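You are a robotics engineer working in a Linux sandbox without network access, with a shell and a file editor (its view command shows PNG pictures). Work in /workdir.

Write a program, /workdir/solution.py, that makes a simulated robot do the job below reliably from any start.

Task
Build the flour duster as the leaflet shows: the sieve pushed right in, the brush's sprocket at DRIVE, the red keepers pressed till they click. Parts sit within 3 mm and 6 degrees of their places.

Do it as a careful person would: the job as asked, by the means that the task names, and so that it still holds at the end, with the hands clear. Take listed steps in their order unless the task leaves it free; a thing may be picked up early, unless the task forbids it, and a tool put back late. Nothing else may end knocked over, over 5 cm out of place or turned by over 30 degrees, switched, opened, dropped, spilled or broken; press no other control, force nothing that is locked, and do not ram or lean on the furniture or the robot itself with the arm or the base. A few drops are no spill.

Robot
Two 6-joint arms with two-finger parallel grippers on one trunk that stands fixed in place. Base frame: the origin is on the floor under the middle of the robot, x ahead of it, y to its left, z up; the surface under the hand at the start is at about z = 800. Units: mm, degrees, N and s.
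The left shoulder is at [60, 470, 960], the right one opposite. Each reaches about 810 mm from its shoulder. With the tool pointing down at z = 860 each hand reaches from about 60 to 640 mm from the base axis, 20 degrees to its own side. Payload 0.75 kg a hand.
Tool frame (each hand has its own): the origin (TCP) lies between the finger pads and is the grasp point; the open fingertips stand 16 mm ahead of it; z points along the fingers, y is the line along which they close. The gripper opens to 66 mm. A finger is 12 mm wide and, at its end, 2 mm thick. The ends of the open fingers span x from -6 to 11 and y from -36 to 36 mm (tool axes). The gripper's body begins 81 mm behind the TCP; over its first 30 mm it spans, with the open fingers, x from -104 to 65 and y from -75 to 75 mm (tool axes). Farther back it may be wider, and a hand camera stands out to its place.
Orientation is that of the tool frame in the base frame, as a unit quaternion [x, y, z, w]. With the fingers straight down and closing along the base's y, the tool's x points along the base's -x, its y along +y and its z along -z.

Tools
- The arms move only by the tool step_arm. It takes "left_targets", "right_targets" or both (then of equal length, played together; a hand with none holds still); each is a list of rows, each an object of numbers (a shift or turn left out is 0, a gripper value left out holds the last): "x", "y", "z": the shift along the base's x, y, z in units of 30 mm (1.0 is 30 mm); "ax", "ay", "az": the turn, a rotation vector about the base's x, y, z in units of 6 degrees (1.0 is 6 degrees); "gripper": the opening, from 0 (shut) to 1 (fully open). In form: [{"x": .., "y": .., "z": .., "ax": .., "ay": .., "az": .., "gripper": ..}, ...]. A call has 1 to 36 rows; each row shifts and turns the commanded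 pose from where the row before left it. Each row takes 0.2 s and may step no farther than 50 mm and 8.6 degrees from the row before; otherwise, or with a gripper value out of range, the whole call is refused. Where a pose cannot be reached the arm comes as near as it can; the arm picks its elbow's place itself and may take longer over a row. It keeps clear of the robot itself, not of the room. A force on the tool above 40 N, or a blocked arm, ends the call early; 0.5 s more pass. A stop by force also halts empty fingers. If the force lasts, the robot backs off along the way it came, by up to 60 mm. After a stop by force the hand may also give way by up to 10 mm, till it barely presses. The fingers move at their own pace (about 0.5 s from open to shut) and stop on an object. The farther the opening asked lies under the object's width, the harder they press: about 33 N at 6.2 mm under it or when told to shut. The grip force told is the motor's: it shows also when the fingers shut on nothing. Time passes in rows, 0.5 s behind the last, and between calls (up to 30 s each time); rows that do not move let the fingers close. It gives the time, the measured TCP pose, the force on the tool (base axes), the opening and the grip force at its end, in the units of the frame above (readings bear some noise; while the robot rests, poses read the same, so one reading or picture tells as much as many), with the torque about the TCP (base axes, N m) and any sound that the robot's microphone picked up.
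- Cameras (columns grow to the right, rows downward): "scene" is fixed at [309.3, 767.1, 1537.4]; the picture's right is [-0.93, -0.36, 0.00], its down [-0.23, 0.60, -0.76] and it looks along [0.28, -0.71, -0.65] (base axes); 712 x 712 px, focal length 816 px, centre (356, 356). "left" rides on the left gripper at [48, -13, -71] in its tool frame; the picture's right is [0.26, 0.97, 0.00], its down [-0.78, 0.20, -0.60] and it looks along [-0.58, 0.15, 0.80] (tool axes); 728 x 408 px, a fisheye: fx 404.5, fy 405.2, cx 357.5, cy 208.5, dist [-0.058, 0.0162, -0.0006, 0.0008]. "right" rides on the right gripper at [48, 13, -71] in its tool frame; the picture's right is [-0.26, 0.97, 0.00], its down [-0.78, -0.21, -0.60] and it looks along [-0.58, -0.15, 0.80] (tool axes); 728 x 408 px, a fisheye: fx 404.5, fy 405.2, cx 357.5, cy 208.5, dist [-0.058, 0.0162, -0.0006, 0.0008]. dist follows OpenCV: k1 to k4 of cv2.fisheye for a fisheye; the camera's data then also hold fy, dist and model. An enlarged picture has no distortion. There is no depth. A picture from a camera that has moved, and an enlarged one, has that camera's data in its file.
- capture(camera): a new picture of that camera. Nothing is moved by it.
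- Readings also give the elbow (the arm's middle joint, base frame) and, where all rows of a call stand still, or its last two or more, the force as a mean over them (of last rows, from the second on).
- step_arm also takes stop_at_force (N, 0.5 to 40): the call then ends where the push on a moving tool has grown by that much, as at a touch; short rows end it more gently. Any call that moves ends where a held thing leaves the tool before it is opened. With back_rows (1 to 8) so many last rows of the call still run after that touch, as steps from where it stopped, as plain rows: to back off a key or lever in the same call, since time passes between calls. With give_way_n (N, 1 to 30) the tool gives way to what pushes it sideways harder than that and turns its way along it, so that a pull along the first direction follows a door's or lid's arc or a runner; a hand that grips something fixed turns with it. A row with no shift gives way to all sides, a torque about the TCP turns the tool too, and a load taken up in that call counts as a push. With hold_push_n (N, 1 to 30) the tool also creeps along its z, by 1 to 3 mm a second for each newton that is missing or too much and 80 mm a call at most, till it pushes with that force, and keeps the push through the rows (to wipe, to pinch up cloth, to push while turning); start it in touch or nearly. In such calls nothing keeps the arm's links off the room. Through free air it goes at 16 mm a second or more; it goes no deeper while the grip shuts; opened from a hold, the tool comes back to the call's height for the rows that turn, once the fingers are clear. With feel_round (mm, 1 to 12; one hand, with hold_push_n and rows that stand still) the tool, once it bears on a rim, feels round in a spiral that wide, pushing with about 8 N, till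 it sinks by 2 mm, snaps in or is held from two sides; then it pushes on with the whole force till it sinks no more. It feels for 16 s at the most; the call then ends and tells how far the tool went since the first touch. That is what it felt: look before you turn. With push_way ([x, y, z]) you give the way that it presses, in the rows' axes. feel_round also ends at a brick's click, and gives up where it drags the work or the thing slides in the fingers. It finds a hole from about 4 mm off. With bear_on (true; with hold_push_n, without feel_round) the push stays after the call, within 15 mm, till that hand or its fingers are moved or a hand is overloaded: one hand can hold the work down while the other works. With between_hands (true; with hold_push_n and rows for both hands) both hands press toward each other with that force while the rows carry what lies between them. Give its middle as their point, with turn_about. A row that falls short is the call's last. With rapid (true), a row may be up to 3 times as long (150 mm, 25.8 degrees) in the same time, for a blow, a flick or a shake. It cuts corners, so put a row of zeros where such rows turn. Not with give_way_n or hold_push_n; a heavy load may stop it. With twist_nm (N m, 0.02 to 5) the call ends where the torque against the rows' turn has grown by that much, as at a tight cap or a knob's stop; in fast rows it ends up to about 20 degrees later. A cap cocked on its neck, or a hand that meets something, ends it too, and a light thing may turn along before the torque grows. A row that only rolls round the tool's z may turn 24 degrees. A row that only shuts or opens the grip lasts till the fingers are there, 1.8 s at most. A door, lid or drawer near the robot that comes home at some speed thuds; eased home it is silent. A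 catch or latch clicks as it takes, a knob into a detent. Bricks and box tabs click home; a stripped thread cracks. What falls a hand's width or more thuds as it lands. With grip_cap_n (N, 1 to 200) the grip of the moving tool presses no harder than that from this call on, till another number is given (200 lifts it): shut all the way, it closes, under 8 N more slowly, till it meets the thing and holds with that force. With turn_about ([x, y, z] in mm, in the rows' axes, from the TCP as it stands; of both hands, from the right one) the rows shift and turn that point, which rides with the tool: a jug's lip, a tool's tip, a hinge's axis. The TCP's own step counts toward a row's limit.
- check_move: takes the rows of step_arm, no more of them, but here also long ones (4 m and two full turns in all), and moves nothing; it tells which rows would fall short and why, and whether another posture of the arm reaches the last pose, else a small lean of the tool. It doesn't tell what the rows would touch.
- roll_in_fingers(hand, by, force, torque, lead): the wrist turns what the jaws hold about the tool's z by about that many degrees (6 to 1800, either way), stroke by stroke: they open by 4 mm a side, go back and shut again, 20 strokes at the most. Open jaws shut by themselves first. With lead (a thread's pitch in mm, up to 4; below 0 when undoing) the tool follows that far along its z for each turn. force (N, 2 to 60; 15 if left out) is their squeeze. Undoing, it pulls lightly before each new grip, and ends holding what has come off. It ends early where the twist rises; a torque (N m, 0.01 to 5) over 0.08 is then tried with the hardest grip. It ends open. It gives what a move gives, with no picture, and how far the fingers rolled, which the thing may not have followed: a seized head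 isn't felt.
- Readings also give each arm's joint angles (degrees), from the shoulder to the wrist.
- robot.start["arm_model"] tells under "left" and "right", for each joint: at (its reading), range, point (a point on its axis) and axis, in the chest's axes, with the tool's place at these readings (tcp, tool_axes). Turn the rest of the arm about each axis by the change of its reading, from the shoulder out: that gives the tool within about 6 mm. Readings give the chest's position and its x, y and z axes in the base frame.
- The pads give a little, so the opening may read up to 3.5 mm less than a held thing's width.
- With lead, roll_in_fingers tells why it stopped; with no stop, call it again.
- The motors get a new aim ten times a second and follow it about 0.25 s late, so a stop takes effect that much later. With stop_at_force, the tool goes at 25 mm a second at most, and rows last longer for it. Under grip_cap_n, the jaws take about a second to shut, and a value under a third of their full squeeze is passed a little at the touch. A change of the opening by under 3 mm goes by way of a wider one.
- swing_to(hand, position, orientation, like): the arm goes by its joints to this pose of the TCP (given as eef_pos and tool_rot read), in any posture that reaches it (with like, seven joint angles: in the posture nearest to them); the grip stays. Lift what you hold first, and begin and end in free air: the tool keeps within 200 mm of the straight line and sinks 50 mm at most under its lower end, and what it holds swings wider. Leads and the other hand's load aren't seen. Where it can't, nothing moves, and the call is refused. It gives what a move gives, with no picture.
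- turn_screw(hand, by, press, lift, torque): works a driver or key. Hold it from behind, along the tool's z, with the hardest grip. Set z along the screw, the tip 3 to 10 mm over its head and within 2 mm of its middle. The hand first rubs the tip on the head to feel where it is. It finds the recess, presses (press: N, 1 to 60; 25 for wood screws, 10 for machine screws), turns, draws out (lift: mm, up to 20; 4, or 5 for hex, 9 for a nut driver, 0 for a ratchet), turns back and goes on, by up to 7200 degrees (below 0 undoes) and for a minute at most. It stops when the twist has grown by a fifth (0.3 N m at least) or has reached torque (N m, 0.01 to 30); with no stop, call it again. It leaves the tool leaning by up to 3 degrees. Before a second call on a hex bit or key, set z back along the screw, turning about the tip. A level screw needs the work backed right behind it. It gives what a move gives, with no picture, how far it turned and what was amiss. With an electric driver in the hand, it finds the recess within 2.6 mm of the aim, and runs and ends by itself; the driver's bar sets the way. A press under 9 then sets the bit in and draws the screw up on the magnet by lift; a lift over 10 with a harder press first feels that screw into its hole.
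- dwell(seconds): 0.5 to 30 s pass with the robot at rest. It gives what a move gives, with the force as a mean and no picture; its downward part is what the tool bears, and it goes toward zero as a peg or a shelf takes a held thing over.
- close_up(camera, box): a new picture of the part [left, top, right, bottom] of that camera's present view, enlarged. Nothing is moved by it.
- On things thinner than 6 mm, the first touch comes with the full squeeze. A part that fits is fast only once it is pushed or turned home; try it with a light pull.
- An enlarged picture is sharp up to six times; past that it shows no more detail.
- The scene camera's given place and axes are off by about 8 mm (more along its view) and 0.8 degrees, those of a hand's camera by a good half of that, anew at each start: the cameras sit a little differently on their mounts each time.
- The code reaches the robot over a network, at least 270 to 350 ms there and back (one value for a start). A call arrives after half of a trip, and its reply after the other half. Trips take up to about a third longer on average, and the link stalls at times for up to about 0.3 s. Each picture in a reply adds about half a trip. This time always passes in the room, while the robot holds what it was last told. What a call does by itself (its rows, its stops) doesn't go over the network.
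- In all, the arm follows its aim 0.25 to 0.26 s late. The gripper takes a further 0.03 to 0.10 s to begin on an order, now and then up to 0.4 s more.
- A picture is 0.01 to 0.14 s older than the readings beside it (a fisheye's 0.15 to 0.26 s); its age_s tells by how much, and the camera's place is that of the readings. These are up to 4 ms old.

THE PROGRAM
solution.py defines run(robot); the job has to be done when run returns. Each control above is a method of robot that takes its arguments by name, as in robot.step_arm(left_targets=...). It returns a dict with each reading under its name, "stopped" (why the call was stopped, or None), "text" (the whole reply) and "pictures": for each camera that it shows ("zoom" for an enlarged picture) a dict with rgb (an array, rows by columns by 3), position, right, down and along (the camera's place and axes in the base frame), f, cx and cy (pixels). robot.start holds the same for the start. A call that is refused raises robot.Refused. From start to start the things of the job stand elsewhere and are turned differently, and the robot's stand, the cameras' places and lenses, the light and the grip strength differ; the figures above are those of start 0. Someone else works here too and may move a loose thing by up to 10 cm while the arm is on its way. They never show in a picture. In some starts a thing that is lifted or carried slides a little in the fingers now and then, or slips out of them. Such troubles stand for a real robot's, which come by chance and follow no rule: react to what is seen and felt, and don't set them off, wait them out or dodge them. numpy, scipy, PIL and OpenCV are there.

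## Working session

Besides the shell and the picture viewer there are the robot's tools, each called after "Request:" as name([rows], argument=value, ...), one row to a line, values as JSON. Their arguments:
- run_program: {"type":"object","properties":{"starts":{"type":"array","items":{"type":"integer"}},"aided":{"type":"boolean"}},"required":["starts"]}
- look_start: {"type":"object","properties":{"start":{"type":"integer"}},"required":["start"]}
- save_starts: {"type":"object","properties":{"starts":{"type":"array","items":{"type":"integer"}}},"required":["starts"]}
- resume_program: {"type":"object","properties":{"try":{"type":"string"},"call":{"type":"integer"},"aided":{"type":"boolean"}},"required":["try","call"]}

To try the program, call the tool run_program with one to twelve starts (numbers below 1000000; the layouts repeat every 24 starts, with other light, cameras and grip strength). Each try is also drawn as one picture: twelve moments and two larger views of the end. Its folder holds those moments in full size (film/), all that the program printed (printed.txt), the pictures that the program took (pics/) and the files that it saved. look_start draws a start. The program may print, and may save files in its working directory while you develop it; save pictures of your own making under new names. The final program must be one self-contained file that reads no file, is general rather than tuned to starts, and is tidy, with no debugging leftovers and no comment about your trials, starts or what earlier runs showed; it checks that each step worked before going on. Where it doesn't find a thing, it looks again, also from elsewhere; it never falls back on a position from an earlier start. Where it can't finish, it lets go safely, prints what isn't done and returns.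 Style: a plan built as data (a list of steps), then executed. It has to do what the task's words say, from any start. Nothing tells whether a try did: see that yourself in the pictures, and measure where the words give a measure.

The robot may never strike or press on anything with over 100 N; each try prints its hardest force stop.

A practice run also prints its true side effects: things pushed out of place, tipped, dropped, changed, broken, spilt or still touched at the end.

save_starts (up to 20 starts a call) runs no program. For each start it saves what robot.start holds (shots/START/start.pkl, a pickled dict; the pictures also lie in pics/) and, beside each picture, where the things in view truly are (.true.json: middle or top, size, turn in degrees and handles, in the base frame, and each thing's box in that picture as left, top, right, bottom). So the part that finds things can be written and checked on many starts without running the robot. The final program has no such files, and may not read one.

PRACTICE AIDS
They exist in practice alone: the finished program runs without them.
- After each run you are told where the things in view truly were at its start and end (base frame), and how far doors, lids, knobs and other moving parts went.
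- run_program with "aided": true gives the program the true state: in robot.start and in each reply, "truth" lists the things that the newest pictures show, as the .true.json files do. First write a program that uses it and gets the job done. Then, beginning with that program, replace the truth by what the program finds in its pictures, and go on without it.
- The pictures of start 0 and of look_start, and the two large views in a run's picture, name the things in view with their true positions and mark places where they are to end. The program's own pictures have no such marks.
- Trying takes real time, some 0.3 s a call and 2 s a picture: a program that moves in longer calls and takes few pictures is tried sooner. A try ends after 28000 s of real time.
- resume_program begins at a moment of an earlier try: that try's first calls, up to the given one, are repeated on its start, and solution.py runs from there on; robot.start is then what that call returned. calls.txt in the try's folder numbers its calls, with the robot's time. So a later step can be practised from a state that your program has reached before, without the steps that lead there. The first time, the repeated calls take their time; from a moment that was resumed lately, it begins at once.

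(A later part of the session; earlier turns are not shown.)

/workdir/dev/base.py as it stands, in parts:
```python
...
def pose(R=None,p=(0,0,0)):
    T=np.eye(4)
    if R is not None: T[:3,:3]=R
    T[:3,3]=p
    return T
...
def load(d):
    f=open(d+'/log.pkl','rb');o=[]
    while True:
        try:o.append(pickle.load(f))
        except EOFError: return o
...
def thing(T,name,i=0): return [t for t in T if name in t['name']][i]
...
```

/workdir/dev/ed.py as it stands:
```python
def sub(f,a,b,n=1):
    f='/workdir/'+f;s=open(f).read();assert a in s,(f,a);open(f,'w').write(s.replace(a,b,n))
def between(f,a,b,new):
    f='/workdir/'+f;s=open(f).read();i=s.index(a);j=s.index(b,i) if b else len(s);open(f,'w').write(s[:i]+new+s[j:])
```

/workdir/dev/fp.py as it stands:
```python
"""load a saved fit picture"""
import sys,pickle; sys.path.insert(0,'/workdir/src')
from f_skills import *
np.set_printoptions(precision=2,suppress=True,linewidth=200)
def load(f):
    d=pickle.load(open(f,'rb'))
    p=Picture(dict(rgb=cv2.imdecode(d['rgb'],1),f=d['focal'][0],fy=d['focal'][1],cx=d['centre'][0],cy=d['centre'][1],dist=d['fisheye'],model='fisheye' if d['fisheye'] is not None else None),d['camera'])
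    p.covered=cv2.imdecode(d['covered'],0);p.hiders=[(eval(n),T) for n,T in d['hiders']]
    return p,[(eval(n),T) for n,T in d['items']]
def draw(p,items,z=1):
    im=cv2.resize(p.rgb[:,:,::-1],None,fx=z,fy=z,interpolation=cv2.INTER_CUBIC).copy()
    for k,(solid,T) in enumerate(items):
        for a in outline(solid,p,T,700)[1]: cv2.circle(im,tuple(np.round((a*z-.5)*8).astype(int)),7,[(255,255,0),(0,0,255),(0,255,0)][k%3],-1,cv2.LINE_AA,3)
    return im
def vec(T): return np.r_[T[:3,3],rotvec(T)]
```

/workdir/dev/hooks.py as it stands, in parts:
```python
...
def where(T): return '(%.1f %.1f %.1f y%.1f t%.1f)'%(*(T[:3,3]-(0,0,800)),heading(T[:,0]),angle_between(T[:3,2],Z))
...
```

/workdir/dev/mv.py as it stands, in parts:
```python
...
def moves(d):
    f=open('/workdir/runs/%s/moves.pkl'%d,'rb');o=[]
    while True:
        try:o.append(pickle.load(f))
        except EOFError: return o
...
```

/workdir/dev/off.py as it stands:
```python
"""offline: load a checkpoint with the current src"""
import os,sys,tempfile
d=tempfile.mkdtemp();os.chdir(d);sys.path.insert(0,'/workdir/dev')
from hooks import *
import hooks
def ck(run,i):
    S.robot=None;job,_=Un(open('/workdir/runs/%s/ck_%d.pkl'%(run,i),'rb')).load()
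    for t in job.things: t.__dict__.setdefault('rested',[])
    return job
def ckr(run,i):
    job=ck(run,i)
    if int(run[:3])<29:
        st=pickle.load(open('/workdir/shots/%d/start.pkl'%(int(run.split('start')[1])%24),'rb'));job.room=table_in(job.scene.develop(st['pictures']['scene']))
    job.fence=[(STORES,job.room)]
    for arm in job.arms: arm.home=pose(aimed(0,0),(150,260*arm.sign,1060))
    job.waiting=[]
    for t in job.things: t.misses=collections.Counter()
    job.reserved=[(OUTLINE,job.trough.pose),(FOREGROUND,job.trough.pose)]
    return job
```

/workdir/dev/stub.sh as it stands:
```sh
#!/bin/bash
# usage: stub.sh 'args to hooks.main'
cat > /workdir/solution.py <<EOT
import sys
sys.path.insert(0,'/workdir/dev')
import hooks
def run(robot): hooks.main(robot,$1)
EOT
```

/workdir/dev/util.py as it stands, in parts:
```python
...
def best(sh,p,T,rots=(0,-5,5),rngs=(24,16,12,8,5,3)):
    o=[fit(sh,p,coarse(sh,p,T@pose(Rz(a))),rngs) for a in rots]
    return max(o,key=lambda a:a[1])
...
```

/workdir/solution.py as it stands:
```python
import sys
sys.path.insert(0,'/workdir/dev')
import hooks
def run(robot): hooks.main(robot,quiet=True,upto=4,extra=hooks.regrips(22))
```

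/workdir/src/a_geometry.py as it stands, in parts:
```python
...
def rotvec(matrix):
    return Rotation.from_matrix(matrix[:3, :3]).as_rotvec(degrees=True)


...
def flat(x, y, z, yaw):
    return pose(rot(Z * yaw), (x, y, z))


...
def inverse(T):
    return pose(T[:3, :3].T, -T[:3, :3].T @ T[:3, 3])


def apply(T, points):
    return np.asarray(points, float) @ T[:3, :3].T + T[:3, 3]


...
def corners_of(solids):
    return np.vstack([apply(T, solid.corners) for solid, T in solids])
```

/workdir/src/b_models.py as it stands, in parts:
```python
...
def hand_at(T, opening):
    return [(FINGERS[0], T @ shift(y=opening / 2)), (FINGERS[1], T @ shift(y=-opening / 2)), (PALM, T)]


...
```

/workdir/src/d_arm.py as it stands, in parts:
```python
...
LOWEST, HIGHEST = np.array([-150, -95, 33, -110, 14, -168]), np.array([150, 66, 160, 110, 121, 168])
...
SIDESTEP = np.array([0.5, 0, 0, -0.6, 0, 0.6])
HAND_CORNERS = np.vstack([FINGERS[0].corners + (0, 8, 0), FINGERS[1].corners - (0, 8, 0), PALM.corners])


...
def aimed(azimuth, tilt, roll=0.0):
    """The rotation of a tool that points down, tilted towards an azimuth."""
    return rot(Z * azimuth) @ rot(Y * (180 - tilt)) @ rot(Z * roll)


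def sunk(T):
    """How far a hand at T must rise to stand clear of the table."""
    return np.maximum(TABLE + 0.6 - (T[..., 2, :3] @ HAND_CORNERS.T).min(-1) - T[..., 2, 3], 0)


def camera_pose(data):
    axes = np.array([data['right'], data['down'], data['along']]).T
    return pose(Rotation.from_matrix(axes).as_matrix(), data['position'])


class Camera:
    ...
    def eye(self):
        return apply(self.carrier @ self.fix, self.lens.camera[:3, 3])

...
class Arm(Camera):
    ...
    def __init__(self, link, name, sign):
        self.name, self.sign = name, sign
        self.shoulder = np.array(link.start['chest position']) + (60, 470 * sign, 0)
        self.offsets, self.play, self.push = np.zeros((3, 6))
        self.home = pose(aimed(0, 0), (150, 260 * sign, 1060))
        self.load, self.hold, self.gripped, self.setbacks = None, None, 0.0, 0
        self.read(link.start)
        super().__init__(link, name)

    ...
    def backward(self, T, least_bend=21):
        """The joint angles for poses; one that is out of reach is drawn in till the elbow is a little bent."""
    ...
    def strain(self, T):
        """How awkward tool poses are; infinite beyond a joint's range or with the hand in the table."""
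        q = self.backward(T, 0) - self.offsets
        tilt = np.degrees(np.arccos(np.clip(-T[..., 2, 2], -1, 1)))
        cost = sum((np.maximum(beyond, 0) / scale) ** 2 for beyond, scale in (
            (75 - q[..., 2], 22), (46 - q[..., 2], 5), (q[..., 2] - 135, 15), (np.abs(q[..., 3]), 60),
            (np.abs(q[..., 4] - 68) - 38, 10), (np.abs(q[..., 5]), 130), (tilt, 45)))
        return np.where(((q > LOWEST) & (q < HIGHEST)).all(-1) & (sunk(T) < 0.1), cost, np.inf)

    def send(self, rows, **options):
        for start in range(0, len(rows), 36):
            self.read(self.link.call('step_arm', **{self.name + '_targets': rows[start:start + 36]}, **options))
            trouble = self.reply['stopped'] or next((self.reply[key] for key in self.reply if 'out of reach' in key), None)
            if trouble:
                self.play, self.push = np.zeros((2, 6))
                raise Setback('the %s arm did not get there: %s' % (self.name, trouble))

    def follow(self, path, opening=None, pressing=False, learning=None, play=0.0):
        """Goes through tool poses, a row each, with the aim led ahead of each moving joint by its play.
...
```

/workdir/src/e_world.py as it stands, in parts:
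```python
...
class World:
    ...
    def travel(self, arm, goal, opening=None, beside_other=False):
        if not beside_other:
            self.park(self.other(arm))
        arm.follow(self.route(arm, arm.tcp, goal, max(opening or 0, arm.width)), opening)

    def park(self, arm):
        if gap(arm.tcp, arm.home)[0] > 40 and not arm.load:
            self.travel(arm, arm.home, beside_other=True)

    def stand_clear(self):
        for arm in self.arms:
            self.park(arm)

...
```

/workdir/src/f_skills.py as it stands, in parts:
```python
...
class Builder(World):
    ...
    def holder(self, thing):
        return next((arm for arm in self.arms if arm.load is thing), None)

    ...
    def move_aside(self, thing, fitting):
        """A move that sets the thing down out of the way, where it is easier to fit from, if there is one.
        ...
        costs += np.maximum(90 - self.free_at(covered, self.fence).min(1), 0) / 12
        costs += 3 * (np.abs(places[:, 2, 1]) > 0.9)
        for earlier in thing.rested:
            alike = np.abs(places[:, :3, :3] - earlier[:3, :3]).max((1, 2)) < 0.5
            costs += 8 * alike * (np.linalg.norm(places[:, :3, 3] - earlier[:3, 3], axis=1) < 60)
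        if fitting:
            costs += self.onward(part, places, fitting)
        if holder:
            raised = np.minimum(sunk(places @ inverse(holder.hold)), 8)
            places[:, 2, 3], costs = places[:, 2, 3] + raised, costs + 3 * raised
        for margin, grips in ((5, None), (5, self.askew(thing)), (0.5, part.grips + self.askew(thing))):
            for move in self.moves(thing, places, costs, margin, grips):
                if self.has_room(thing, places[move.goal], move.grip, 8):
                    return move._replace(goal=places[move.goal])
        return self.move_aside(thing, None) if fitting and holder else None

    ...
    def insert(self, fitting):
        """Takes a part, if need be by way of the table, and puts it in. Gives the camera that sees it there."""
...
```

```bash
cd /workdir; for r in runs/046_*; do echo $r free $(grep -c "] free" $r/trace.txt) cling $(grep -c CLINGING $r/trace.txt); grep -E "CLINGING|PRINT|Error" $r/trace.txt | cut -c1-120 | uniq -f2 -c | head -12; done; grep -v "== step\|reach" runs/046_start124/trace.txt | sed -n 28,62p | cut -c1-170
```

```text
runs/046_start101 free 13 cling 0
      1 [277 578s] PRINT regrip: the left arm did not get there: row 2 (row 2: the arm would meet the robot's body; short by 4.0
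      1 [286 600s] PRINT regrip: the left arm did not get there: row 2 (row 2: the arm would meet the robot's body; short by 3.0
      1 [295 621s] PRINT regrip: the left arm did not get there: row 2 (row 2: the arm would meet the robot's body; short by 4.0
      1 [304 642s] PRINT regrip: the left arm did not get there: row 2 (row 2: the arm would meet the robot's body; short by 5.0
      1 [313 663s] PRINT regrip: the left arm did not get there: row 2 (row 2: the arm would meet the robot's body; short by 4.0
      1 [322 684s] PRINT regrip: the left arm did not get there: row 3 (row 3: the arm would meet the robot's body; short by 4.0
      1 [331 706s] PRINT regrip: the left arm did not get there: row 2 (row 2: the arm would meet the robot's body; short by 3.0
      2 [340 727s] PRINT regrip: the left arm did not get there: row 2 (row 2: the arm would meet the robot's body; short by 4.0
      1 [358 769s] PRINT regrip: the left arm did not get there: row 3 (row 3: the arm would meet the robot's body; short by 3.0
      1 [367 790s] PRINT regrip: the left arm did not get there: row 2 (row 2: the arm would meet the robot's body; short by 4.0
      1 [376 812s] PRINT regrip: the left arm did not get there: row 2 (row 2: the arm would meet the robot's body; short by 6.0
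      1 [385 833s] PRINT regrip: the left arm did not get there: row 2 (row 2: the arm would meet the robot's body; short by 5.0
runs/046_start110 free 22 cling 0
runs/046_start121 free 19 cling 0
      2 [387 768s] PRINT regrip: the left arm did not get there: row 3 (row 3: the arm would meet the robot's body; short by 7.0
      1 [405 808s] PRINT regrip: the left arm did not get there: row 3 (row 3: the arm would meet the robot's body; short by 6.0
      1 [414 828s] PRINT regrip: the left arm did not get there: row 4 (row 4: the arm would meet the robot's body; short by 5.0
      2 [422 847s] PRINT regrip: the left arm did not get there: row 3 (row 3: the arm would meet the robot's body; short by 7.0
runs/046_start124 free 6 cling 0
      1 [159 324s] PRINT regrip: the bearing has shifted in the fingers
     31 [161 327s] PRINT regrip: there is no way to put the bearing aside
[28 68s] calib 0.52 [-2.4  0.5 -0.3  4.1 -2.3  0.6] [-0.9  0.1 -0.3  0.3  1.7 -0.6] (656.5 -74.5 0.0 y-104.5 t0.0) 0.5s
[28 68s] calib 0.52 [-2.4  0.5 -0.3  4.1 -2.3  0.6] [-0.9  0.1 -0.3  0.3  1.7 -0.6] (656.5 -74.5 0.0 y-104.5 t0.0) 0.5s
[33 73s] spot lid scene 1.88 (505.8 -142.2 2.9 y92.8 t0.4) err [-1.2 -4.3  2.9] y-0 tilt 0 0.3s
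[34 73s] spot sieve scene 1.97 (744.8 258.1 20.7 y-90.6 t1.0) err [ 2.7 -7.   3.7] y-1 tilt 0 0.3s
[35 73s] spot brush scene 1.87 (506.3 -412.8 41.1 y-82.4 t0.8) err [-5.1  0.3  8.1] y-0 tilt 11 0.5s
[36 73s]   way_up 0.00 
[36 73s] spot keeper scene 2.10 (429.5 130.1 2.6 y-0.5 t0.6) err [ 1.5 -4.1  3.1] y-0 tilt 0 0.8s
[37 73s]   way_up 0.00 
[37 73s] spot keeper scene 2.04 (578.2 154.6 7.4 y9.0 t0.7) err [ 3.3 -6.5 -0.1] y-0 tilt 0 0.8s
[38 73s] spot bearing scene 1.96 (570.5 343.6 10.6 y8.4 t25.7) err [ 3.6 -5.4  2.8] y-1 tilt 26 0.8s
[39 73s] spot bearing scene 1.90 (507.9 195.1 12.9 y113.9 t24.7) err [ 2.1 -3.9  5.2] y-1 tilt 25 0.9s
[39 73s] ROOM (240.8 -640.1 0.0 y-0.6 t0.0)
[41 89s] spot bearing left 2.01 (510.6 193.0 7.0 y113.5 t24.6) err [ 4.8 -6.  -0.8] y-1 tilt 25 1.0s
[41 89s] move_aside 0.3s
[41 89s] take bearing left w15 pad [0.  0.  9.3] tilt 18 q [-34.  33.  90.  11.  41. -66.]
[43 93s] refine bearing edges 0.65 rating 2.08 (511.0 192.8 7.0 y113.6 t24.4) moved 0.4 0.4 err [ 5.3 -6.1 -0.7] y-1 tilt 25
[45 97s]   push lag [-0.8  1.4  0.9] F [-6.2, 4.2, 2.5] w 31.0
[48 101s]   took w 14.5
[49 103s] set_down bearing (440.0 210.0 0.0 y60.0 t0.0) q [-34.  37.  82.  -1.  68.  -4.]
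[51 107s] hold bearing True 0.55 w14.4 moved [0.4 0.2 0.  0.1 0.8 0.4] err [ 4.8 -6.5 -0.3] y-1 tilt 2
[53 111s]   push lag [ 0.4  0.8 -1.9] F [0.6, -0.1, 3.8] w 14.4
[57 115s] free 0 0.4s
[59 118s] spot bearing left 1.97 (440.6 209.8 1.1 y60.2 t0.5) err [ 4.6 -5.2  1.2] y-1 tilt 0 1.0s
[59 118s] take bearing left w32 pad [0.  0.  9.3] tilt 38 q [-50.  41.  83.  37.  74.  54.]
[61 125s] refine bearing edges 0.66 rating 1.93 (439.9 207.3 -1.0 y59.9 t0.4) moved 3.4 0.8 err [ 3.8 -7.6 -0.9] y-1 tilt 0
[63 129s]   push lag [ 0.8 -1.   1.2] F [1.3, -2.6, 3.1] w 47.5
[64 130s]   took w 31.3
[65 132s] set_down bearing (405.4 347.9 7.6 y-60.0 t90.0) q [ -32.   49.   76.   22.  103. -157.]
[68 144s] hold bearing True 0.54 w31.3 moved [ 0.6 -0.7 -0.5 -0.7 -0.3 -0.3] err [ 6.1 -3.5 -0.5] y7 tilt 92
[71 149s]   push lag [-1.2  0.3 -1.4] F [-7.9, 4.4, 2.2] w 31.3
[75 153s] free 0 0.5s
[77 159s] spot bearing left 1.64 (407.4 348.0 9.3 y-143.1 t89.8) err [ 6.8 -3.9  1.3] y-84 tilt 90 0.9s
[77 159s] take bearing left w32 pad [0.  0.  9.3] tilt 52 q [ -32.   49.   75.   22.  103. -155.]
[79 165s] refine bearing edges 0.54 rating 0.84 (406.9 347.7 6.5 y-111.4 t89.8) moved 2.8 1.5 err [ 6.5 -4.2 -1.5] y-52 tilt 90
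[82 170s]   push lag [-0.6 -1.2 -1. ] F [9.1, -6.3, -4.4] w 48.1
```

```bash
cd /workdir; grep -v "== step\|reach" runs/046_start124/trace.txt | awk -F'[][ ]' '$2>=143 && $2<=163' | cut -c1-170 | head -24; grep -v "== step" runs/046_start101/trace.txt | awk -F'[][ ]' '$2>=258 && $2<=286' | cut -c1-220; grep -v "== step" runs/046_start121/trace.txt | awk -F'[][ ]' '$2>=378 && $2<=388' | cut -c1-220; cat dev/mv.py; grep -h "robot's body\|would meet" runs/*/trace.txt runs/*/printed.txt | grep -v regrip | cut -c1-200 | head; grep -l "would meet" runs/*/trace.txt runs/*/printed.txt
```

```text
[146 295s] free 0 0.6s
[148 300s] spot bearing left 1.73 (326.7 146.2 9.0 y-175.9 t89.7) err [ 3.1 -3.6  1. ] y-57 tilt 90 1.5s
[148 300s] take bearing left w32 pad [0.  0.  9.3] tilt 52 q [ -69.   48.   77.   38.   93. -140.]
[150 307s] refine bearing edges 0.59 rating 1.14 (325.2 146.2 8.6 y-121.9 t89.4) moved 1.6 0.6 err [ 1.6 -3.7  0.7] y-3 tilt 90
[153 312s]   push lag [ 2.7  2.2 -0.4] F [2.5, -13.9, 2.8] w 47.6
[156 317s]   took w 31.1
[157 318s] set_down bearing (320.0 340.0 0.0 y150.0 t0.0) q [-28.  32. 103.   2.  82.   1.]
[159 324s] hold bearing True 0.56 w31.1 moved [-0.6  0.3 -1.9 -0.6 -0.1 -0.6] err [ 8.1 -3.3 -1.8] y-2 tilt 2
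[159 324s] PRINT regrip: the bearing has shifted in the fingers
[161 327s] move_aside 0.1s
[161 327s] PRINT regrip: there is no way to put the bearing aside
[163 329s] move_aside 0.2s
[163 329s] PRINT regrip: there is no way to put the bearing aside
[258 536s] refine bearing edges 0.68 rating 2.08 (340.8 223.6 6.9 y122.7 t90.4) moved 2.3 2.6 err [-6.4 -0.7 -1.1] y-43 tilt 90
[260 540s]   push lag [-1.6 -0.4 -1.2] F [10.7, -6.6, -1.3] w 47.9
[261 541s]   reach 1 [ 0.2 -0.7  1.9] (1.3, 2)
[262 542s]   took w 31.2
[263 544s] set_down bearing (290.0 180.0 0.0 y180.0 t0.0) q [-36.  46.  82. -28.  98. 152.]
[265 552s] hold bearing True 0.54 w31.2 moved [-1.1 -0.5  0.5 -0.4  2.4 -0.2] err [-9.1 -0.1  1.5] y1 tilt 3
[266 554s]   reach 1 [-2.4  0.3 -2.4] (3,)
[267 556s]   push lag [-0.6 -0.1 -1.9] F [-0.9, 1.7, 10.1] w 31.2
[271 560s] free 0 0.4s
[273 567s] spot bearing left 0.92 (292.6 179.7 -0.4 y-0.6 t0.7) err [-6.3 -0.4 -0.3] y0 tilt 0 1.5s
[273 567s] take bearing left w32 pad [0.  0.  9.3] tilt 37 q [-70.  17. 130.  65.  38.  55.]
[275 575s] refine bearing edges 0.59 rating 1.76 (290.7 180.7 -1.6 y-0.4 t0.3) moved 2.5 0.9 err [-8.4  0.7 -1.5] y1 tilt 0
[277 578s] OUT OF REACH row 2 (row 2: the arm would meet the robot's body; short by 4.0 mm and 0.0 degrees)
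[277 578s] PRINT regrip: the left arm did not get there: row 2 (row 2: the arm would meet the robot's body; short by 4.0 mm and 0.0 degrees)
[281 587s] spot bearing left 1.06 (292.7 179.5 -0.2 y-0.6 t0.4) err [-6.2 -0.5 -0.1] y0 tilt 0 1.5s
[281 587s] take bearing left w32 pad [0.  0.  9.3] tilt 37 q [-70.  17. 130.  66.  38.  54.]
[283 595s] refine bearing edges 0.60 rating 1.78 (290.8 180.6 -1.5 y-0.4 t0.3) moved 2.6 0.6 err [-8.3  0.7 -1.4] y1 tilt 0
[285 598s]   reach 1 [-0.8 -1.5  0.7] (2,)
[286 600s] OUT OF REACH row 2 (row 2: the arm would meet the robot's body; short by 3.0 mm and 0.0 degrees)
[286 600s] PRINT regrip: the left arm did not get there: row 2 (row 2: the arm would meet the robot's body; short by 3.0 mm and 0.0 degrees)
[380 749s] free 0 0.5s
[382 756s] spot bearing left 1.67 (292.1 138.5 1.1 y0.0 t0.3) err [ 4.2 -1.5  1.2] y-1 tilt 0 1.3s
[382 756s] take bearing left w32 pad [0.  0.  9.3] tilt 37 q [-73.  22. 121.  60.  42.  59.]
[384 763s] refine bearing edges 0.71 rating 2.11 (289.2 138.4 -0.2 y0.2 t0.1) moved 3.2 0.3 err [ 1.2 -1.5 -0.1] y-1 tilt 0
[386 766s]   reach 1 [ 0.6  0.7 -0.2] (2,)
[387 768s] OUT OF REACH row 3 (row 3: the arm would meet the robot's body; short by 7.0 mm and 0.0 degrees)
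[387 768s] PRINT regrip: the left arm did not get there: row 3 (row 3: the arm would meet the robot's body; short by 7.0 mm and 0.0 degrees)
import pickle,sys,numpy as np
def moves(d):
    f=open('/workdir/runs/%s/moves.pkl'%d,'rb');o=[]
    while True:
        try:o.append(pickle.load(f))
        except EOFError: return o
if __name__=='__main__':
    a,b=int(sys.argv[2]),int(sys.argv[3])
    for n,name,k,r in moves(sys.argv[1]):
        if a<=n<=b and name=='step_arm':
            h='left' if 'left_targets' in k else 'right';rows=k[h+'_targets']
            d=np.sum([[x.get(c,0) for c in('x','y','z','ax','ay','az')] for x in rows],0)*[30,30,30,6,6,6]
            print(n,h[0],len(rows),d.round(1),r[h+'_eef_pos'],'F',r[h+'_contact_force'],'M',r[h+'_torque'],'w',r[h+'_width'],r['stopped'] or '',*[(q,v) for q,v in r.items() if 'sound' in q])
[134 318s] OUT OF REACH row 6 (row 6: the arm would meet the other arm; short by 5.0 mm and 2.0 degrees)
[136 322s] OUT OF REACH row 1 (row 1: the arm would meet the other arm; short by 9.0 mm and 1.0 degrees)
[137 324s] OUT OF REACH row 4 (row 4: the arm would meet the other arm; short by 8.0 mm and 1.0 degrees)
[138 325s] OUT OF REACH row 1 (row 1: the arm would meet the other arm; short by 3.0 mm and 0.0 degrees)
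[139 326s] OUT OF REACH row 1 (row 1: the arm would meet the other arm; short by 25.0 mm and 2.0 degrees)
[140 327s] OUT OF REACH row 1 (row 1: the arm would meet the other arm; short by 23.0 mm and 2.0 degrees)
[141 328s] OUT OF REACH row 1 (row 1: the arm would meet the other arm; short by 22.0 mm and 2.0 degrees)
[142 330s] OUT OF REACH row 4 (row 4: the arm would meet the other arm; short by 4.0 mm and 0.0 degrees)
[143 330s] OUT OF REACH row 1 (row 1: the arm would meet the other arm; short by 16.0 mm and 1.0 degrees)
[144 332s] OUT OF REACH row 1 (row 1: the arm would meet the other arm; short by 15.0 mm and 1.0 degrees)
runs/025_start1/trace.txt
runs/030_start10/trace.txt
runs/046_start101/trace.txt
runs/046_start121/trace.txt
```

```bash
cd /workdir; cat > dev/t55.py <<'E'
from off import *
job=ck('046_start124',99);arm=job.left;thing=arm.load
print(where(thing.pose),arm.tcp,arm.joints,arm.hold,sunk(arm.tcp),sep='\n')
place=flat(320,340,800,150);target=place@inverse(arm.hold)
print(sunk(target),arm.strain(target),arm.backward(target,0),apply(target,HAND_CORNERS)[:,2].round(),apply(inverse(arm.hold),PAD))
E
cd dev; python t55.py
```

```text
(320.0 340.8 21.3 y151.4 t2.6)
[[ -0.7   0.5  -0.6 326.4]
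 [  0.4   0.9   0.3 336.8]
 [  0.6   0.   -0.8 831.6]
 [  0.    0.    0.    1. ]]
[-25.3  30.3 102.1  -2.5  89.7  -0.7]
[[ 0.8 -0.   0.6 -0.8]
 [-0.  -1.  -0.   0.2]
 [ 0.6  0.  -0.8 12.8]
 [ 0.   0.   0.   1. ]]
0.0
4.382940594321212 inf [-27.6  32.  103.5   1.4  82.1   1.7] [ 796.  796.  802.  802.  822.  822.  844.  844.  822.  822.  844.  844.  852.  834.  852.  834.  886.  868.  886.  868.  796.  796.  802.  802.  822.  822.  844.  844.  822.  822.  844.  844.  852.
  834.  852.  834.  886.  868.  886.  868.  905.  811.  905.  811. 1009.  914. 1009.  914.  853.  849.  853.  849.  896.  892.  896.  892.  894.  884.  894.  884.  911.  901.  911.  901.] [1.3 0.2 3.3]
```

```bash
cd /workdir; cat >> dev/hooks.py <<'E'
def map_body(job):
    """dev: which tool poses are refused"""
    chance=np.random.default_rng(int(os.getcwd().split('start')[-1]));out=[]
    job.stand_clear()
    for arm in job.arms:
        job.travel(arm,pose(aimed(0,0),(420,200*arm.sign,950)));n=0
        while n<350:
            z=chance.choice([815,830,880,950,1030]);T=pose(aimed(chance.uniform(-90,90),chance.uniform(0,60),chance.uniform(-180,180)),(chance.uniform(150,400),chance.uniform(-150,450)*arm.sign,z))
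            if arm.strain(T)>12 or apply(T,-Z*WRIST)[0]>260: continue
            n+=1;A=arm.reading;step=np.r_[(T[:3,3]-A[:3,3])/30,rotvec(T@inverse(A))/6]
            try: r=S.robot.r.check_move(**{arm.name+'_targets':[dict(zip(('x','y','z','ax','ay','az'),map(float,step)))]})['text']
            except S.robot.Refused as e: r='REFUSED %s'%e
            out.append((arm.name,T,arm.backward(T,0),r))
        job.park(arm)
    pickle.dump(out,open('body.pkl','wb'))
E
dev/stub.sh "quiet=True,upto=0,extra=hooks.map_body"
```

```text
(no output)
```

Request:
run_program(starts=[124,101], aided=true)

```text
start 124: the program ran to its end; ended at 274 s after 706 calls; force stops 0; side effects: none; picture: runs/047_start124/film.png
truly, at the start (base frame, mm): flour duster trough middle [655.0, -67.0, 844.0], turned -104.0 degrees; sieve drawer middle [742.0, 265.0, 824.0], turned -90.0 degrees; shaft bearing middle [567.0, 353.0, 816.0], turned -171.0 degrees; shaft bearing middle [502.0, 199.0, 816.0], turned -65.0 degrees; brush roller middle [512.0, -418.0, 833.0], turned -82.0 degrees; duster lid middle [507.0, -138.0, 816.0], turned -87.0 degrees; bearing keeper middle [428.0, 134.0, 813.0], turned -180.0 degrees; bearing keeper middle [575.0, 161.0, 821.0], turned -171.0 degrees; green parts board middle [640.0, 220.0, 808.0], turned -90.0 degrees
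truly, at the end (base frame, mm): flour duster trough middle [655.0, -67.0, 844.0], turned -104.0 degrees; sieve drawer middle [742.0, 265.0, 824.0], turned -90.0 degrees; shaft bearing middle [567.0, 353.0, 816.0], turned -171.0 degrees; shaft bearing middle [502.0, 199.0, 816.0], turned -65.0 degrees; brush roller middle [512.0, -418.0, 833.0], turned -82.0 degrees; duster lid middle [507.0, -138.0, 816.0], turned -87.0 degrees; bearing keeper middle [428.0, 134.0, 813.0], turned -180.0 degrees; bearing keeper middle [575.0, 161.0, 821.0], turned -171.0 degrees
truly, parts that move: dial turns from 0 (shut) to 355 (open) degrees: 0 at the start, 0 to 0 on the way, 0 at the end

start 101: the program ran to its end; ended at 305 s after 706 calls; force stops 0; side effects: none; picture: runs/047_start101/film.png
truly, at the start (base frame, mm): flour duster trough middle [523.0, -130.0, 844.0], turned 9.0 degrees; sieve drawer middle [721.0, 310.0, 824.0], turned 91.0 degrees; shaft bearing middle [630.0, 380.0, 817.0], turned -23.0 degrees; shaft bearing middle [626.0, 52.0, 809.0], turned 102.0 degrees; brush roller middle [551.0, -383.0, 833.0], turned -89.0 degrees; duster lid middle [708.0, -438.0, 824.0], turned -116.0 degrees; bearing keeper middle [551.0, 257.0, 821.0], turned -148.0 degrees; bearing keeper middle [651.0, 123.0, 808.0], turned 29.0 degrees; tool box lid middle [570.0, 835.0, 975.0], turned to -0.0 degrees (shut 0.0, open 100.0); steel tool box middle [575.0, 844.0, 885.0], turned -90.0 degrees
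truly, at the end (base frame, mm): flour duster trough middle [523.0, -130.0, 844.0], turned 9.0 degrees; sieve drawer middle [721.0, 310.0, 824.0], turned 91.0 degrees; shaft bearing middle [630.0, 380.0, 817.0], turned -23.0 degrees; shaft bearing middle [626.0, 52.0, 809.0], turned 102.0 degrees; brush roller middle [551.0, -383.0, 833.0], turned -89.0 degrees; duster lid middle [708.0, -438.0, 824.0], turned -116.0 degrees; bearing keeper middle [551.0, 257.0, 821.0], turned -148.0 degrees; bearing keeper middle [651.0, 123.0, 808.0], turned 29.0 degrees
truly, parts that move: tool box lid turns from 0 (shut) to 100 (open) degrees: -0 at the start, -0 to -0 on the way, -0 at the end
```

```bash
cd /workdir; cat > dev/t56.py <<'E'
import pickle,glob,re,collections,numpy as np
D=sum((pickle.load(open(f,'rb')) for f in glob.glob('/workdir/runs/047_*/body.pkl')),[])
for k,v in collections.Counter(re.sub(r'-?[\d.]+','N',d[3])[:260] for d in D).most_common(12): print(v,k)
E
python dev/t56.py
```

```text
1027 every row is in reach
123 left hand would fall short: row N (row N: joint N at its end (N is at the shoulder); short by N mm and N degrees; another posture of the arm reaches the last pose)
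123 right hand would fall short: row N (row N: joint N at its end (N is at the shoulder); short by N mm and N degrees; another posture of the arm reaches the last pose)
40 right hand would fall short: row N (row N: the arm would meet the robot's body; short by N mm and N degrees; no clear posture reaches the last pose from here)
31 left hand would fall short: row N (row N: the arm would meet the robot's body; short by N mm and N degrees; no clear posture reaches the last pose from here)
16 right hand would fall short: row N (row N: the arm would meet the robot's body; short by N mm and N degrees; no clear posture reaches the last pose from here; it does with the tool turned by [N, N, N] degrees about the base axes)
13 right hand would fall short: row N (row N: joint N at its end (N is at the shoulder); short by N mm and N degrees; no clear posture reaches the last pose from here)
9 left hand would fall short: row N (row N: joint N at its end (N is at the shoulder); short by N mm and N degrees; no clear posture reaches the last pose from here)
9 left hand would fall short: row N (row N: the arm would meet the robot's body; short by N mm and N degrees; no clear posture reaches the last pose from here; it does with the tool turned by [N, N, N] degrees about the base axes)
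5 right hand would fall short: row N (row N: joint N at its end (N is at the shoulder); short by N mm and N degrees; no clear posture reaches the last pose from here; it does with the tool turned by [N, N, N] degrees about the base axes)
4 left hand would fall short: row N (row N: joint N at its end (N is at the shoulder); short by N mm and N degrees; no clear posture reaches the last pose from here; it does with the tool turned by [N, N, N] degrees about the base axes)
```

```bash
cd /workdir; cat > dev/t56.py <<'E'
import pickle,glob,re,collections,numpy as np,itertools
D=sum((pickle.load(open(f,'rb')) for f in glob.glob('/workdir/runs/047_*/body.pkl')),[])
ok=[d for d in D if 'every row' in d[3]];bad=[d for d in D if 'body' in d[3]]
def pts(L,back): return np.array([(d[1][:3,3]-back*d[1][:3,2])*(1,1 if d[0]=='left' else -1,1) for d in L])
P,Q=pts(ok,199.7),pts(bad,199.7)
print('wrist y bin: max x bad, min x ok; by wrist height')
for z0,z1 in((900,1000),(1000,1080),(1080,1160),(1160,1300)):
  print('z',z0,z1,end=': ')
  for y in range(-50,500,50):
    p=P[(P[:,1]>=y)&(P[:,1]<y+50)&(P[:,2]>z0)&(P[:,2]<z1)];q=Q[(Q[:,1]>=y)&(Q[:,1]<y+50)&(Q[:,2]>z0)&(Q[:,2]<z1)]
    print('y%d %s/%s'%(y,int(q[:,0].max()) if len(q) else '-',int(p[:,0].min()) if len(p) else '-'),end='  ')
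  print()
E
python dev/t56.py; python - <<'E'
import sys;sys.path.insert(0,'/workdir/dev')
from mv import *
import glob
from scipy.spatial.transform import Rotation
W=[]
for f in glob.glob('/workdir/runs/03[37]*/moves.pkl')+glob.glob('/workdir/runs/044*/moves.pkl'):
    for n,name,k,r in moves(f.split('/')[3]):
        for h,s in(('left',1),('right',-1)):
            if h+'_targets' in k:
                w=np.array(r[h+'_eef_pos'])-199.7*Rotation.from_quat(r[h+'_tool_rot']).as_matrix()[:,2];W.append((*(w*(1,s,1)).round(),n))
W=np.array(W);L=W[(W[:,0]<215)&(W[:,2]<1200)&(W[:,1]<300)];print(len(W),len(L));print(L[np.argsort(L[:,0])][:150:6])
E
```

```text
wrist y bin: max x bad, min x ok; by wrist height
z 900 1000: y-50 130/78  y0 96/103  y50 152/94  y100 89/19  y150 128/60  y200 193/133  y250 116/93  y300 130/180  y350 -/-  y400 -/225  y450 -/-  
z 1000 1080: y-50 192/63  y0 165/14  y50 200/40  y100 182/12  y150 178/53  y200 182/40  y250 187/56  y300 168/40  y350 182/135  y400 -/170  y450 -/205  
z 1080 1160: y-50 -/4  y0 -/20  y50 -/85  y100 -/33  y150 -/43  y200 -/35  y250 -/34  y300 -/26  y350 -/53  y400 -/89  y450 -/127  
z 1160 1300: y-50 -/70  y0 -/56  y50 -/80  y100 -/79  y150 -/27  y200 -/37  y250 -/59  y300 -/66  y350 -/54  y400 -/55  y450 -/105  
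5549 115
[[1.120e+02 3.600e+01 1.181e+03 2.390e+02]
 [1.250e+02 6.100e+01 1.131e+03 8.100e+01]
 [1.710e+02 2.890e+02 1.129e+03 9.900e+01]
 [1.860e+02 2.010e+02 1.129e+03 2.700e+01]
 [1.890e+02 2.100e+01 1.137e+03 3.050e+02]
 [1.930e+02 1.520e+02 1.131e+03 9.900e+01]
 [2.010e+02 2.010e+02 1.173e+03 1.000e+00]
 [2.020e+02 6.400e+01 1.007e+03 7.600e+01]
 [2.030e+02 2.000e+02 1.172e+03 1.000e+00]
 [2.030e+02 2.020e+02 1.176e+03 3.000e+00]
 [2.030e+02 2.030e+02 1.172e+03 1.000e+00]
 [2.030e+02 2.020e+02 1.176e+03 3.000e+00]
 [2.030e+02 2.000e+02 1.175e+03 4.100e+01]
 [2.040e+02 6.400e+01 1.009e+03 7.800e+01]
 [2.040e+02 2.020e+02 1.177e+03 3.000e+00]
 [2.040e+02 2.000e+02 1.174e+03 1.700e+01]
 [2.050e+02 4.400e+01 1.192e+03 2.330e+02]
 [2.070e+02 4.300e+01 1.192e+03 2.260e+02]
 [2.100e+02 1.280e+02 1.129e+03 8.500e+01]
 [2.130e+02 2.080e+02 9.720e+02 2.450e+02]]
```

```bash
cd /workdir; cat > dev/t56.py <<'E'
import sys;sys.path.insert(0,'/workdir/dev')
from fp import *
import glob
D=sum((pickle.load(open(f,'rb')) for f in glob.glob('/workdir/runs/047_*/body.pkl')),[])
ok=np.array([d[1] for d in D if 'every row' in d[3]]);bad=np.array([d[1] for d in D if 'body' in d[3]])
for nm,S in (('slim',np.vstack([SLIM_PALM.skin,FINGERS[0].skin])),('palm',PALM.skin),('axis',np.linspace((0,0,16),(0,0,-240),20))):
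    f=lambda L:S@L[:,:3,:3].swapaxes(1,2)+L[:,None,:3,3]
    P,Q=f(ok),f(bad);best=[]
    for X0 in range(60,260,10):
      for Z0 in range(820,1060,10):
        g=lambda A:((A[...,0]<X0)&(A[...,2]<Z0)).any(1)
        best.append((g(P).sum()+3*(~g(Q)).sum(),int(g(P).sum()),int((~g(Q)).sum()),X0,Z0))
    print(nm,sorted(best)[:4])
E
python dev/t56.py
```

```text
slim [(np.int64(42), 27, 5, 210, 820), (np.int64(43), 37, 2, 140, 860), (np.int64(44), 17, 9, 200, 820), (np.int64(44), 26, 6, 130, 860)]
palm [(np.int64(98), 74, 8, 100, 910), (np.int64(100), 85, 5, 110, 910), (np.int64(111), 63, 16, 110, 900), (np.int64(113), 95, 6, 130, 900)]
axis [(np.int64(32), 20, 4, 220, 860), (np.int64(39), 9, 10, 210, 850), (np.int64(39), 15, 8, 210, 860), (np.int64(42), 18, 8, 220, 840)]
```

```bash
cd /workdir; cat >> dev/t56.py <<'E'
S=np.vstack([SLIM_PALM.skin,FINGERS[0].skin]);P,Q=f(ok),f(bad)
def g(A,X0,Z0): return ((A[...,0]<X0)&(A[...,2]<Z0)).any(1)
G={(a,b):(g(P,a,b),g(Q,a,b)) for a in range(80,260,5) for b in range(805,900,5)}
ks=list(G);GP=np.array([G[k][0] for k in ks]);GQ=np.array([G[k][1] for k in ks]);best=[]
for i,k in enumerate(ks):
    fp=(GP|GP[i]).sum(1);fn=(~(GQ|GQ[i])).sum(1);j=(fp+6*fn).argmin();best.append((int(fp[j]+6*fn[j]),int(fp[j]),int(fn[j]),k,ks[j]))
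print(sorted(best)[:6])
C=np.vstack([FINGERS[0].corners + (0, 8, 0), FINGERS[1].corners - (0, 8, 0), PALM.corners]);S=C;P,Q=f(ok),f(bad)
for a,b in((215,825),(220,830),(225,835),(220,840),(230,845)): print(a,b,g(P,a,b).sum(),(~g(Q,a,b)).sum())
from mv import moves
for run,n in(('046_start101',277),('046_start121',387)):
    r=[m for m in moves(run) if m[0]==n][0][3];T=pose(Rotation.from_quat(r['left_tool_rot']).as_matrix(),r['left_eef_pos'])
    for S in (C,SLIM_PALM.corners):
        A=apply(T,S);print(A[(A[:,0]<240)&(A[:,2]<870)].round().tolist())
E
python dev/t56.py | tail -10
```

```text
[(37, 19, 3, (145, 830), (210, 815)), (37, 19, 3, (150, 830), (210, 815)), (37, 19, 3, (210, 815), (145, 830)), (38, 20, 3, (215, 815), (145, 830)), (39, 21, 3, (155, 830), (210, 815)), (40, 22, 3, (145, 835), (210, 815))]
215 825 32 5
220 830 40 4
225 835 55 4
220 840 53 2
230 845 75 2
[[235.0, 156.0, 835.0], [234.0, 138.0, 835.0], [235.0, 156.0, 835.0], [234.0, 138.0, 835.0], [199.0, 159.0, 865.0], [213.0, 157.0, 847.0], [197.0, 139.0, 865.0], [211.0, 137.0, 847.0], [238.0, 182.0, 835.0], [239.0, 200.0, 834.0], [238.0, 182.0, 835.0], [239.0, 200.0, 834.0], [201.0, 187.0, 864.0], [215.0, 185.0, 846.0], [203.0, 206.0, 864.0], [217.0, 205.0, 846.0], [146.0, 252.0, 823.0], [132.0, 103.0, 825.0], [200.0, 248.0, 865.0], [203.0, 248.0, 861.0], [187.0, 99.0, 867.0], [190.0, 98.0, 863.0]]
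[[231.0, 245.0, 824.0], [217.0, 95.0, 826.0], [139.0, 206.0, 827.0], [134.0, 150.0, 828.0]]
[[208.0, 125.0, 864.0], [222.0, 125.0, 847.0], [208.0, 105.0, 865.0], [223.0, 105.0, 847.0], [207.0, 153.0, 864.0], [221.0, 153.0, 846.0], [206.0, 173.0, 864.0], [221.0, 173.0, 846.0], [145.0, 212.0, 822.0], [150.0, 62.0, 823.0], [199.0, 214.0, 865.0], [202.0, 214.0, 862.0], [203.0, 64.0, 866.0], [207.0, 64.0, 862.0]]
[[230.0, 215.0, 825.0], [235.0, 65.0, 826.0], [144.0, 165.0, 826.0], [146.0, 109.0, 826.0]]
```

```bash
cd /workdir; grep -h STOPPED runs/*/trace.txt | sed 's/^[^]]*]//;s/[0-9.]\+/N/g' | cut -c1-140 | sort | uniq -c | sort -rn | head; cat > /tmp/e.py <<'E'
import sys;sys.path.insert(0,'/workdir/dev')
from ed import *
sub('src/d_arm.py','''HAND_CORNERS = np.vstack([FINGERS[0].corners + (0, 8, 0), FINGERS[1].corners - (0, 8, 0), PALM.corners])
''','''STAND_FRONT, STAND_TOP = 220, 835
''')
between('src/d_arm.py','def sunk(T):','def camera_pose','''def hand_corners(T, axis, opening=16):
    """One coordinate of the corners of a hand at T."""
    return T[..., axis, :3] @ corners_of(hand_at(np.eye(4), opening)).T + T[..., axis, 3:]


def sunk(T, opening=16):
    """How far a hand at T must rise to stand clear of the table."""
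    return np.maximum(TABLE + 0.6 - hand_corners(T, 2, opening).min(-1), 0)


''')
sub('src/d_arm.py','''        return np.where(((q > LOWEST)''','''        cost += 25 * ((hand_corners(T, 0) < STAND_FRONT) & (hand_corners(T, 2) < STAND_TOP)).any(-1)
        cost += sum(8 * (np.abs(q - joints).max(-1) < 10) for joints in self.balked)
        return np.where(((q > LOWEST)''')
sub('src/d_arm.py','''        """How awkward tool poses are; infinite beyond a joint's range or with the hand in the table."""''','''        """How awkward tool poses are, the more so at the robot's stand and where the arm has balked;
        infinite beyond a joint's range or with the hand in the table."""''')
sub('src/d_arm.py','''        self.load, self.hold, self.gripped, self.setbacks = None, None, 0.0, 0
''','''        self.load, self.hold, self.gripped, self.setbacks, self.balked = None, None, 0.0, 0, []
''')
sub('src/d_arm.py','''                self.play, self.push = np.zeros((2, 6))
                raise''','''                self.play, self.push = np.zeros((2, 6))
                if not self.reply['stopped']:
                    self.balked.append(self.joints)
                raise''')
sub('src/f_skills.py','''            raised = np.minimum(sunk(places @ inverse(holder.hold)), 8)
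''','''            raised = np.minimum(sunk(places @ inverse(holder.hold), holder.width + 16), 8 if fitting else 25)
''')
E
python /tmp/e.py; python - <<'E'
import sys;sys.path.insert(0,'/workdir/dev')
from fp import *
from mv import moves
import glob
n0=0
for f in glob.glob('/workdir/runs/03[0137]*/moves.pkl')+glob.glob('/workdir/runs/044*/moves.pkl'):
    L=[]
    for n,name,k,r in moves(f.split('/')[3]):
        for h in('left','right'):
            if h+'_targets' in k:
                T=pose(Rotation.from_quat(r[h+'_tool_rot']).as_matrix(),r[h+'_eef_pos']);n0+=1
                if ((hand_corners(T, 0) < STAND_FRONT) & (hand_corners(T, 2) < STAND_TOP)).any(): L.append(n)
    if L: print(f,L)
print(n0)
E
grep -n HAND_CORNERS src/*.py dev/hooks.py
```

```text
     13  STOPPED stopped in row N (left hand): the held thing left the tool; the commanded pose is now the measured one
      9  STOPPED stopped in row N (right hand): the held thing left the tool; the commanded pose is now the measured one
      4  STOPPED stopped in row N (left hand): the force on the tool passed its limit at N N (the readings are from after the stop); the commanded p
      2  STOPPED stopped in row N (right hand): the force on the tool passed its limit at N N (the readings are from after the stop); the commanded 
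      1  STOPPED stopped in row N (right hand): it sank and bears again, or is held from two sides; the commanded pose is now the measured one
      1  STOPPED stopped in row N (left hand): the force on the tool passed its limit at N N (the readings are from after the stop) (hand on the oth
/workdir/runs/033_start28/moves.pkl [204, 205]
/workdir/runs/044_start125/moves.pkl [246, 247]
9778
```

```bash
cd /workdir; sed -i "s/    for t in job.things: t.__dict__.setdefault('rested',\[\])/    for t in job.things: t.__dict__.setdefault('rested',[]);t.__dict__.setdefault('footing',0.0)\n    for a in job.arms: a.__dict__.setdefault('balked',[])/" dev/off.py; cat > dev/t55.py <<'E'
from off import *
job=ck('046_start124',99);arm=job.left;thing=arm.load
for f in (None,BEARINGS_IN[0]):
    t=time.time();m=job.move_aside(thing,f);print(m and where(m.goal),time.time()-t)
job=ck('046_start101',99);thing=min((t for t in job.things if t.part is BEARING),key=lambda t:t.pose[0,3])
t=time.time();m=job.move_aside(thing,BEARINGS_IN[0]);print(m and where(m.goal),time.time()-t)
E
cd dev; python t55.py; cd ..; dev/stub.sh "quiet=True,tries=12,begin=hooks.forced_drops({102:('keeper',(-50,-70,0)),105:('keeper',(-20,-100,20)),107:('keeper',(-70,0,10)),112:('keeper',(0,-90,-10))})"
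```

```text
(334.8 350.3 4.9 y151.4 t2.6) 0.12176251411437988
(335.0 350.0 4.4 y105.0 t0.0) 0.3282463550567627
(300.0 175.0 0.0 y45.0 t0.0) 0.5672485828399658
```

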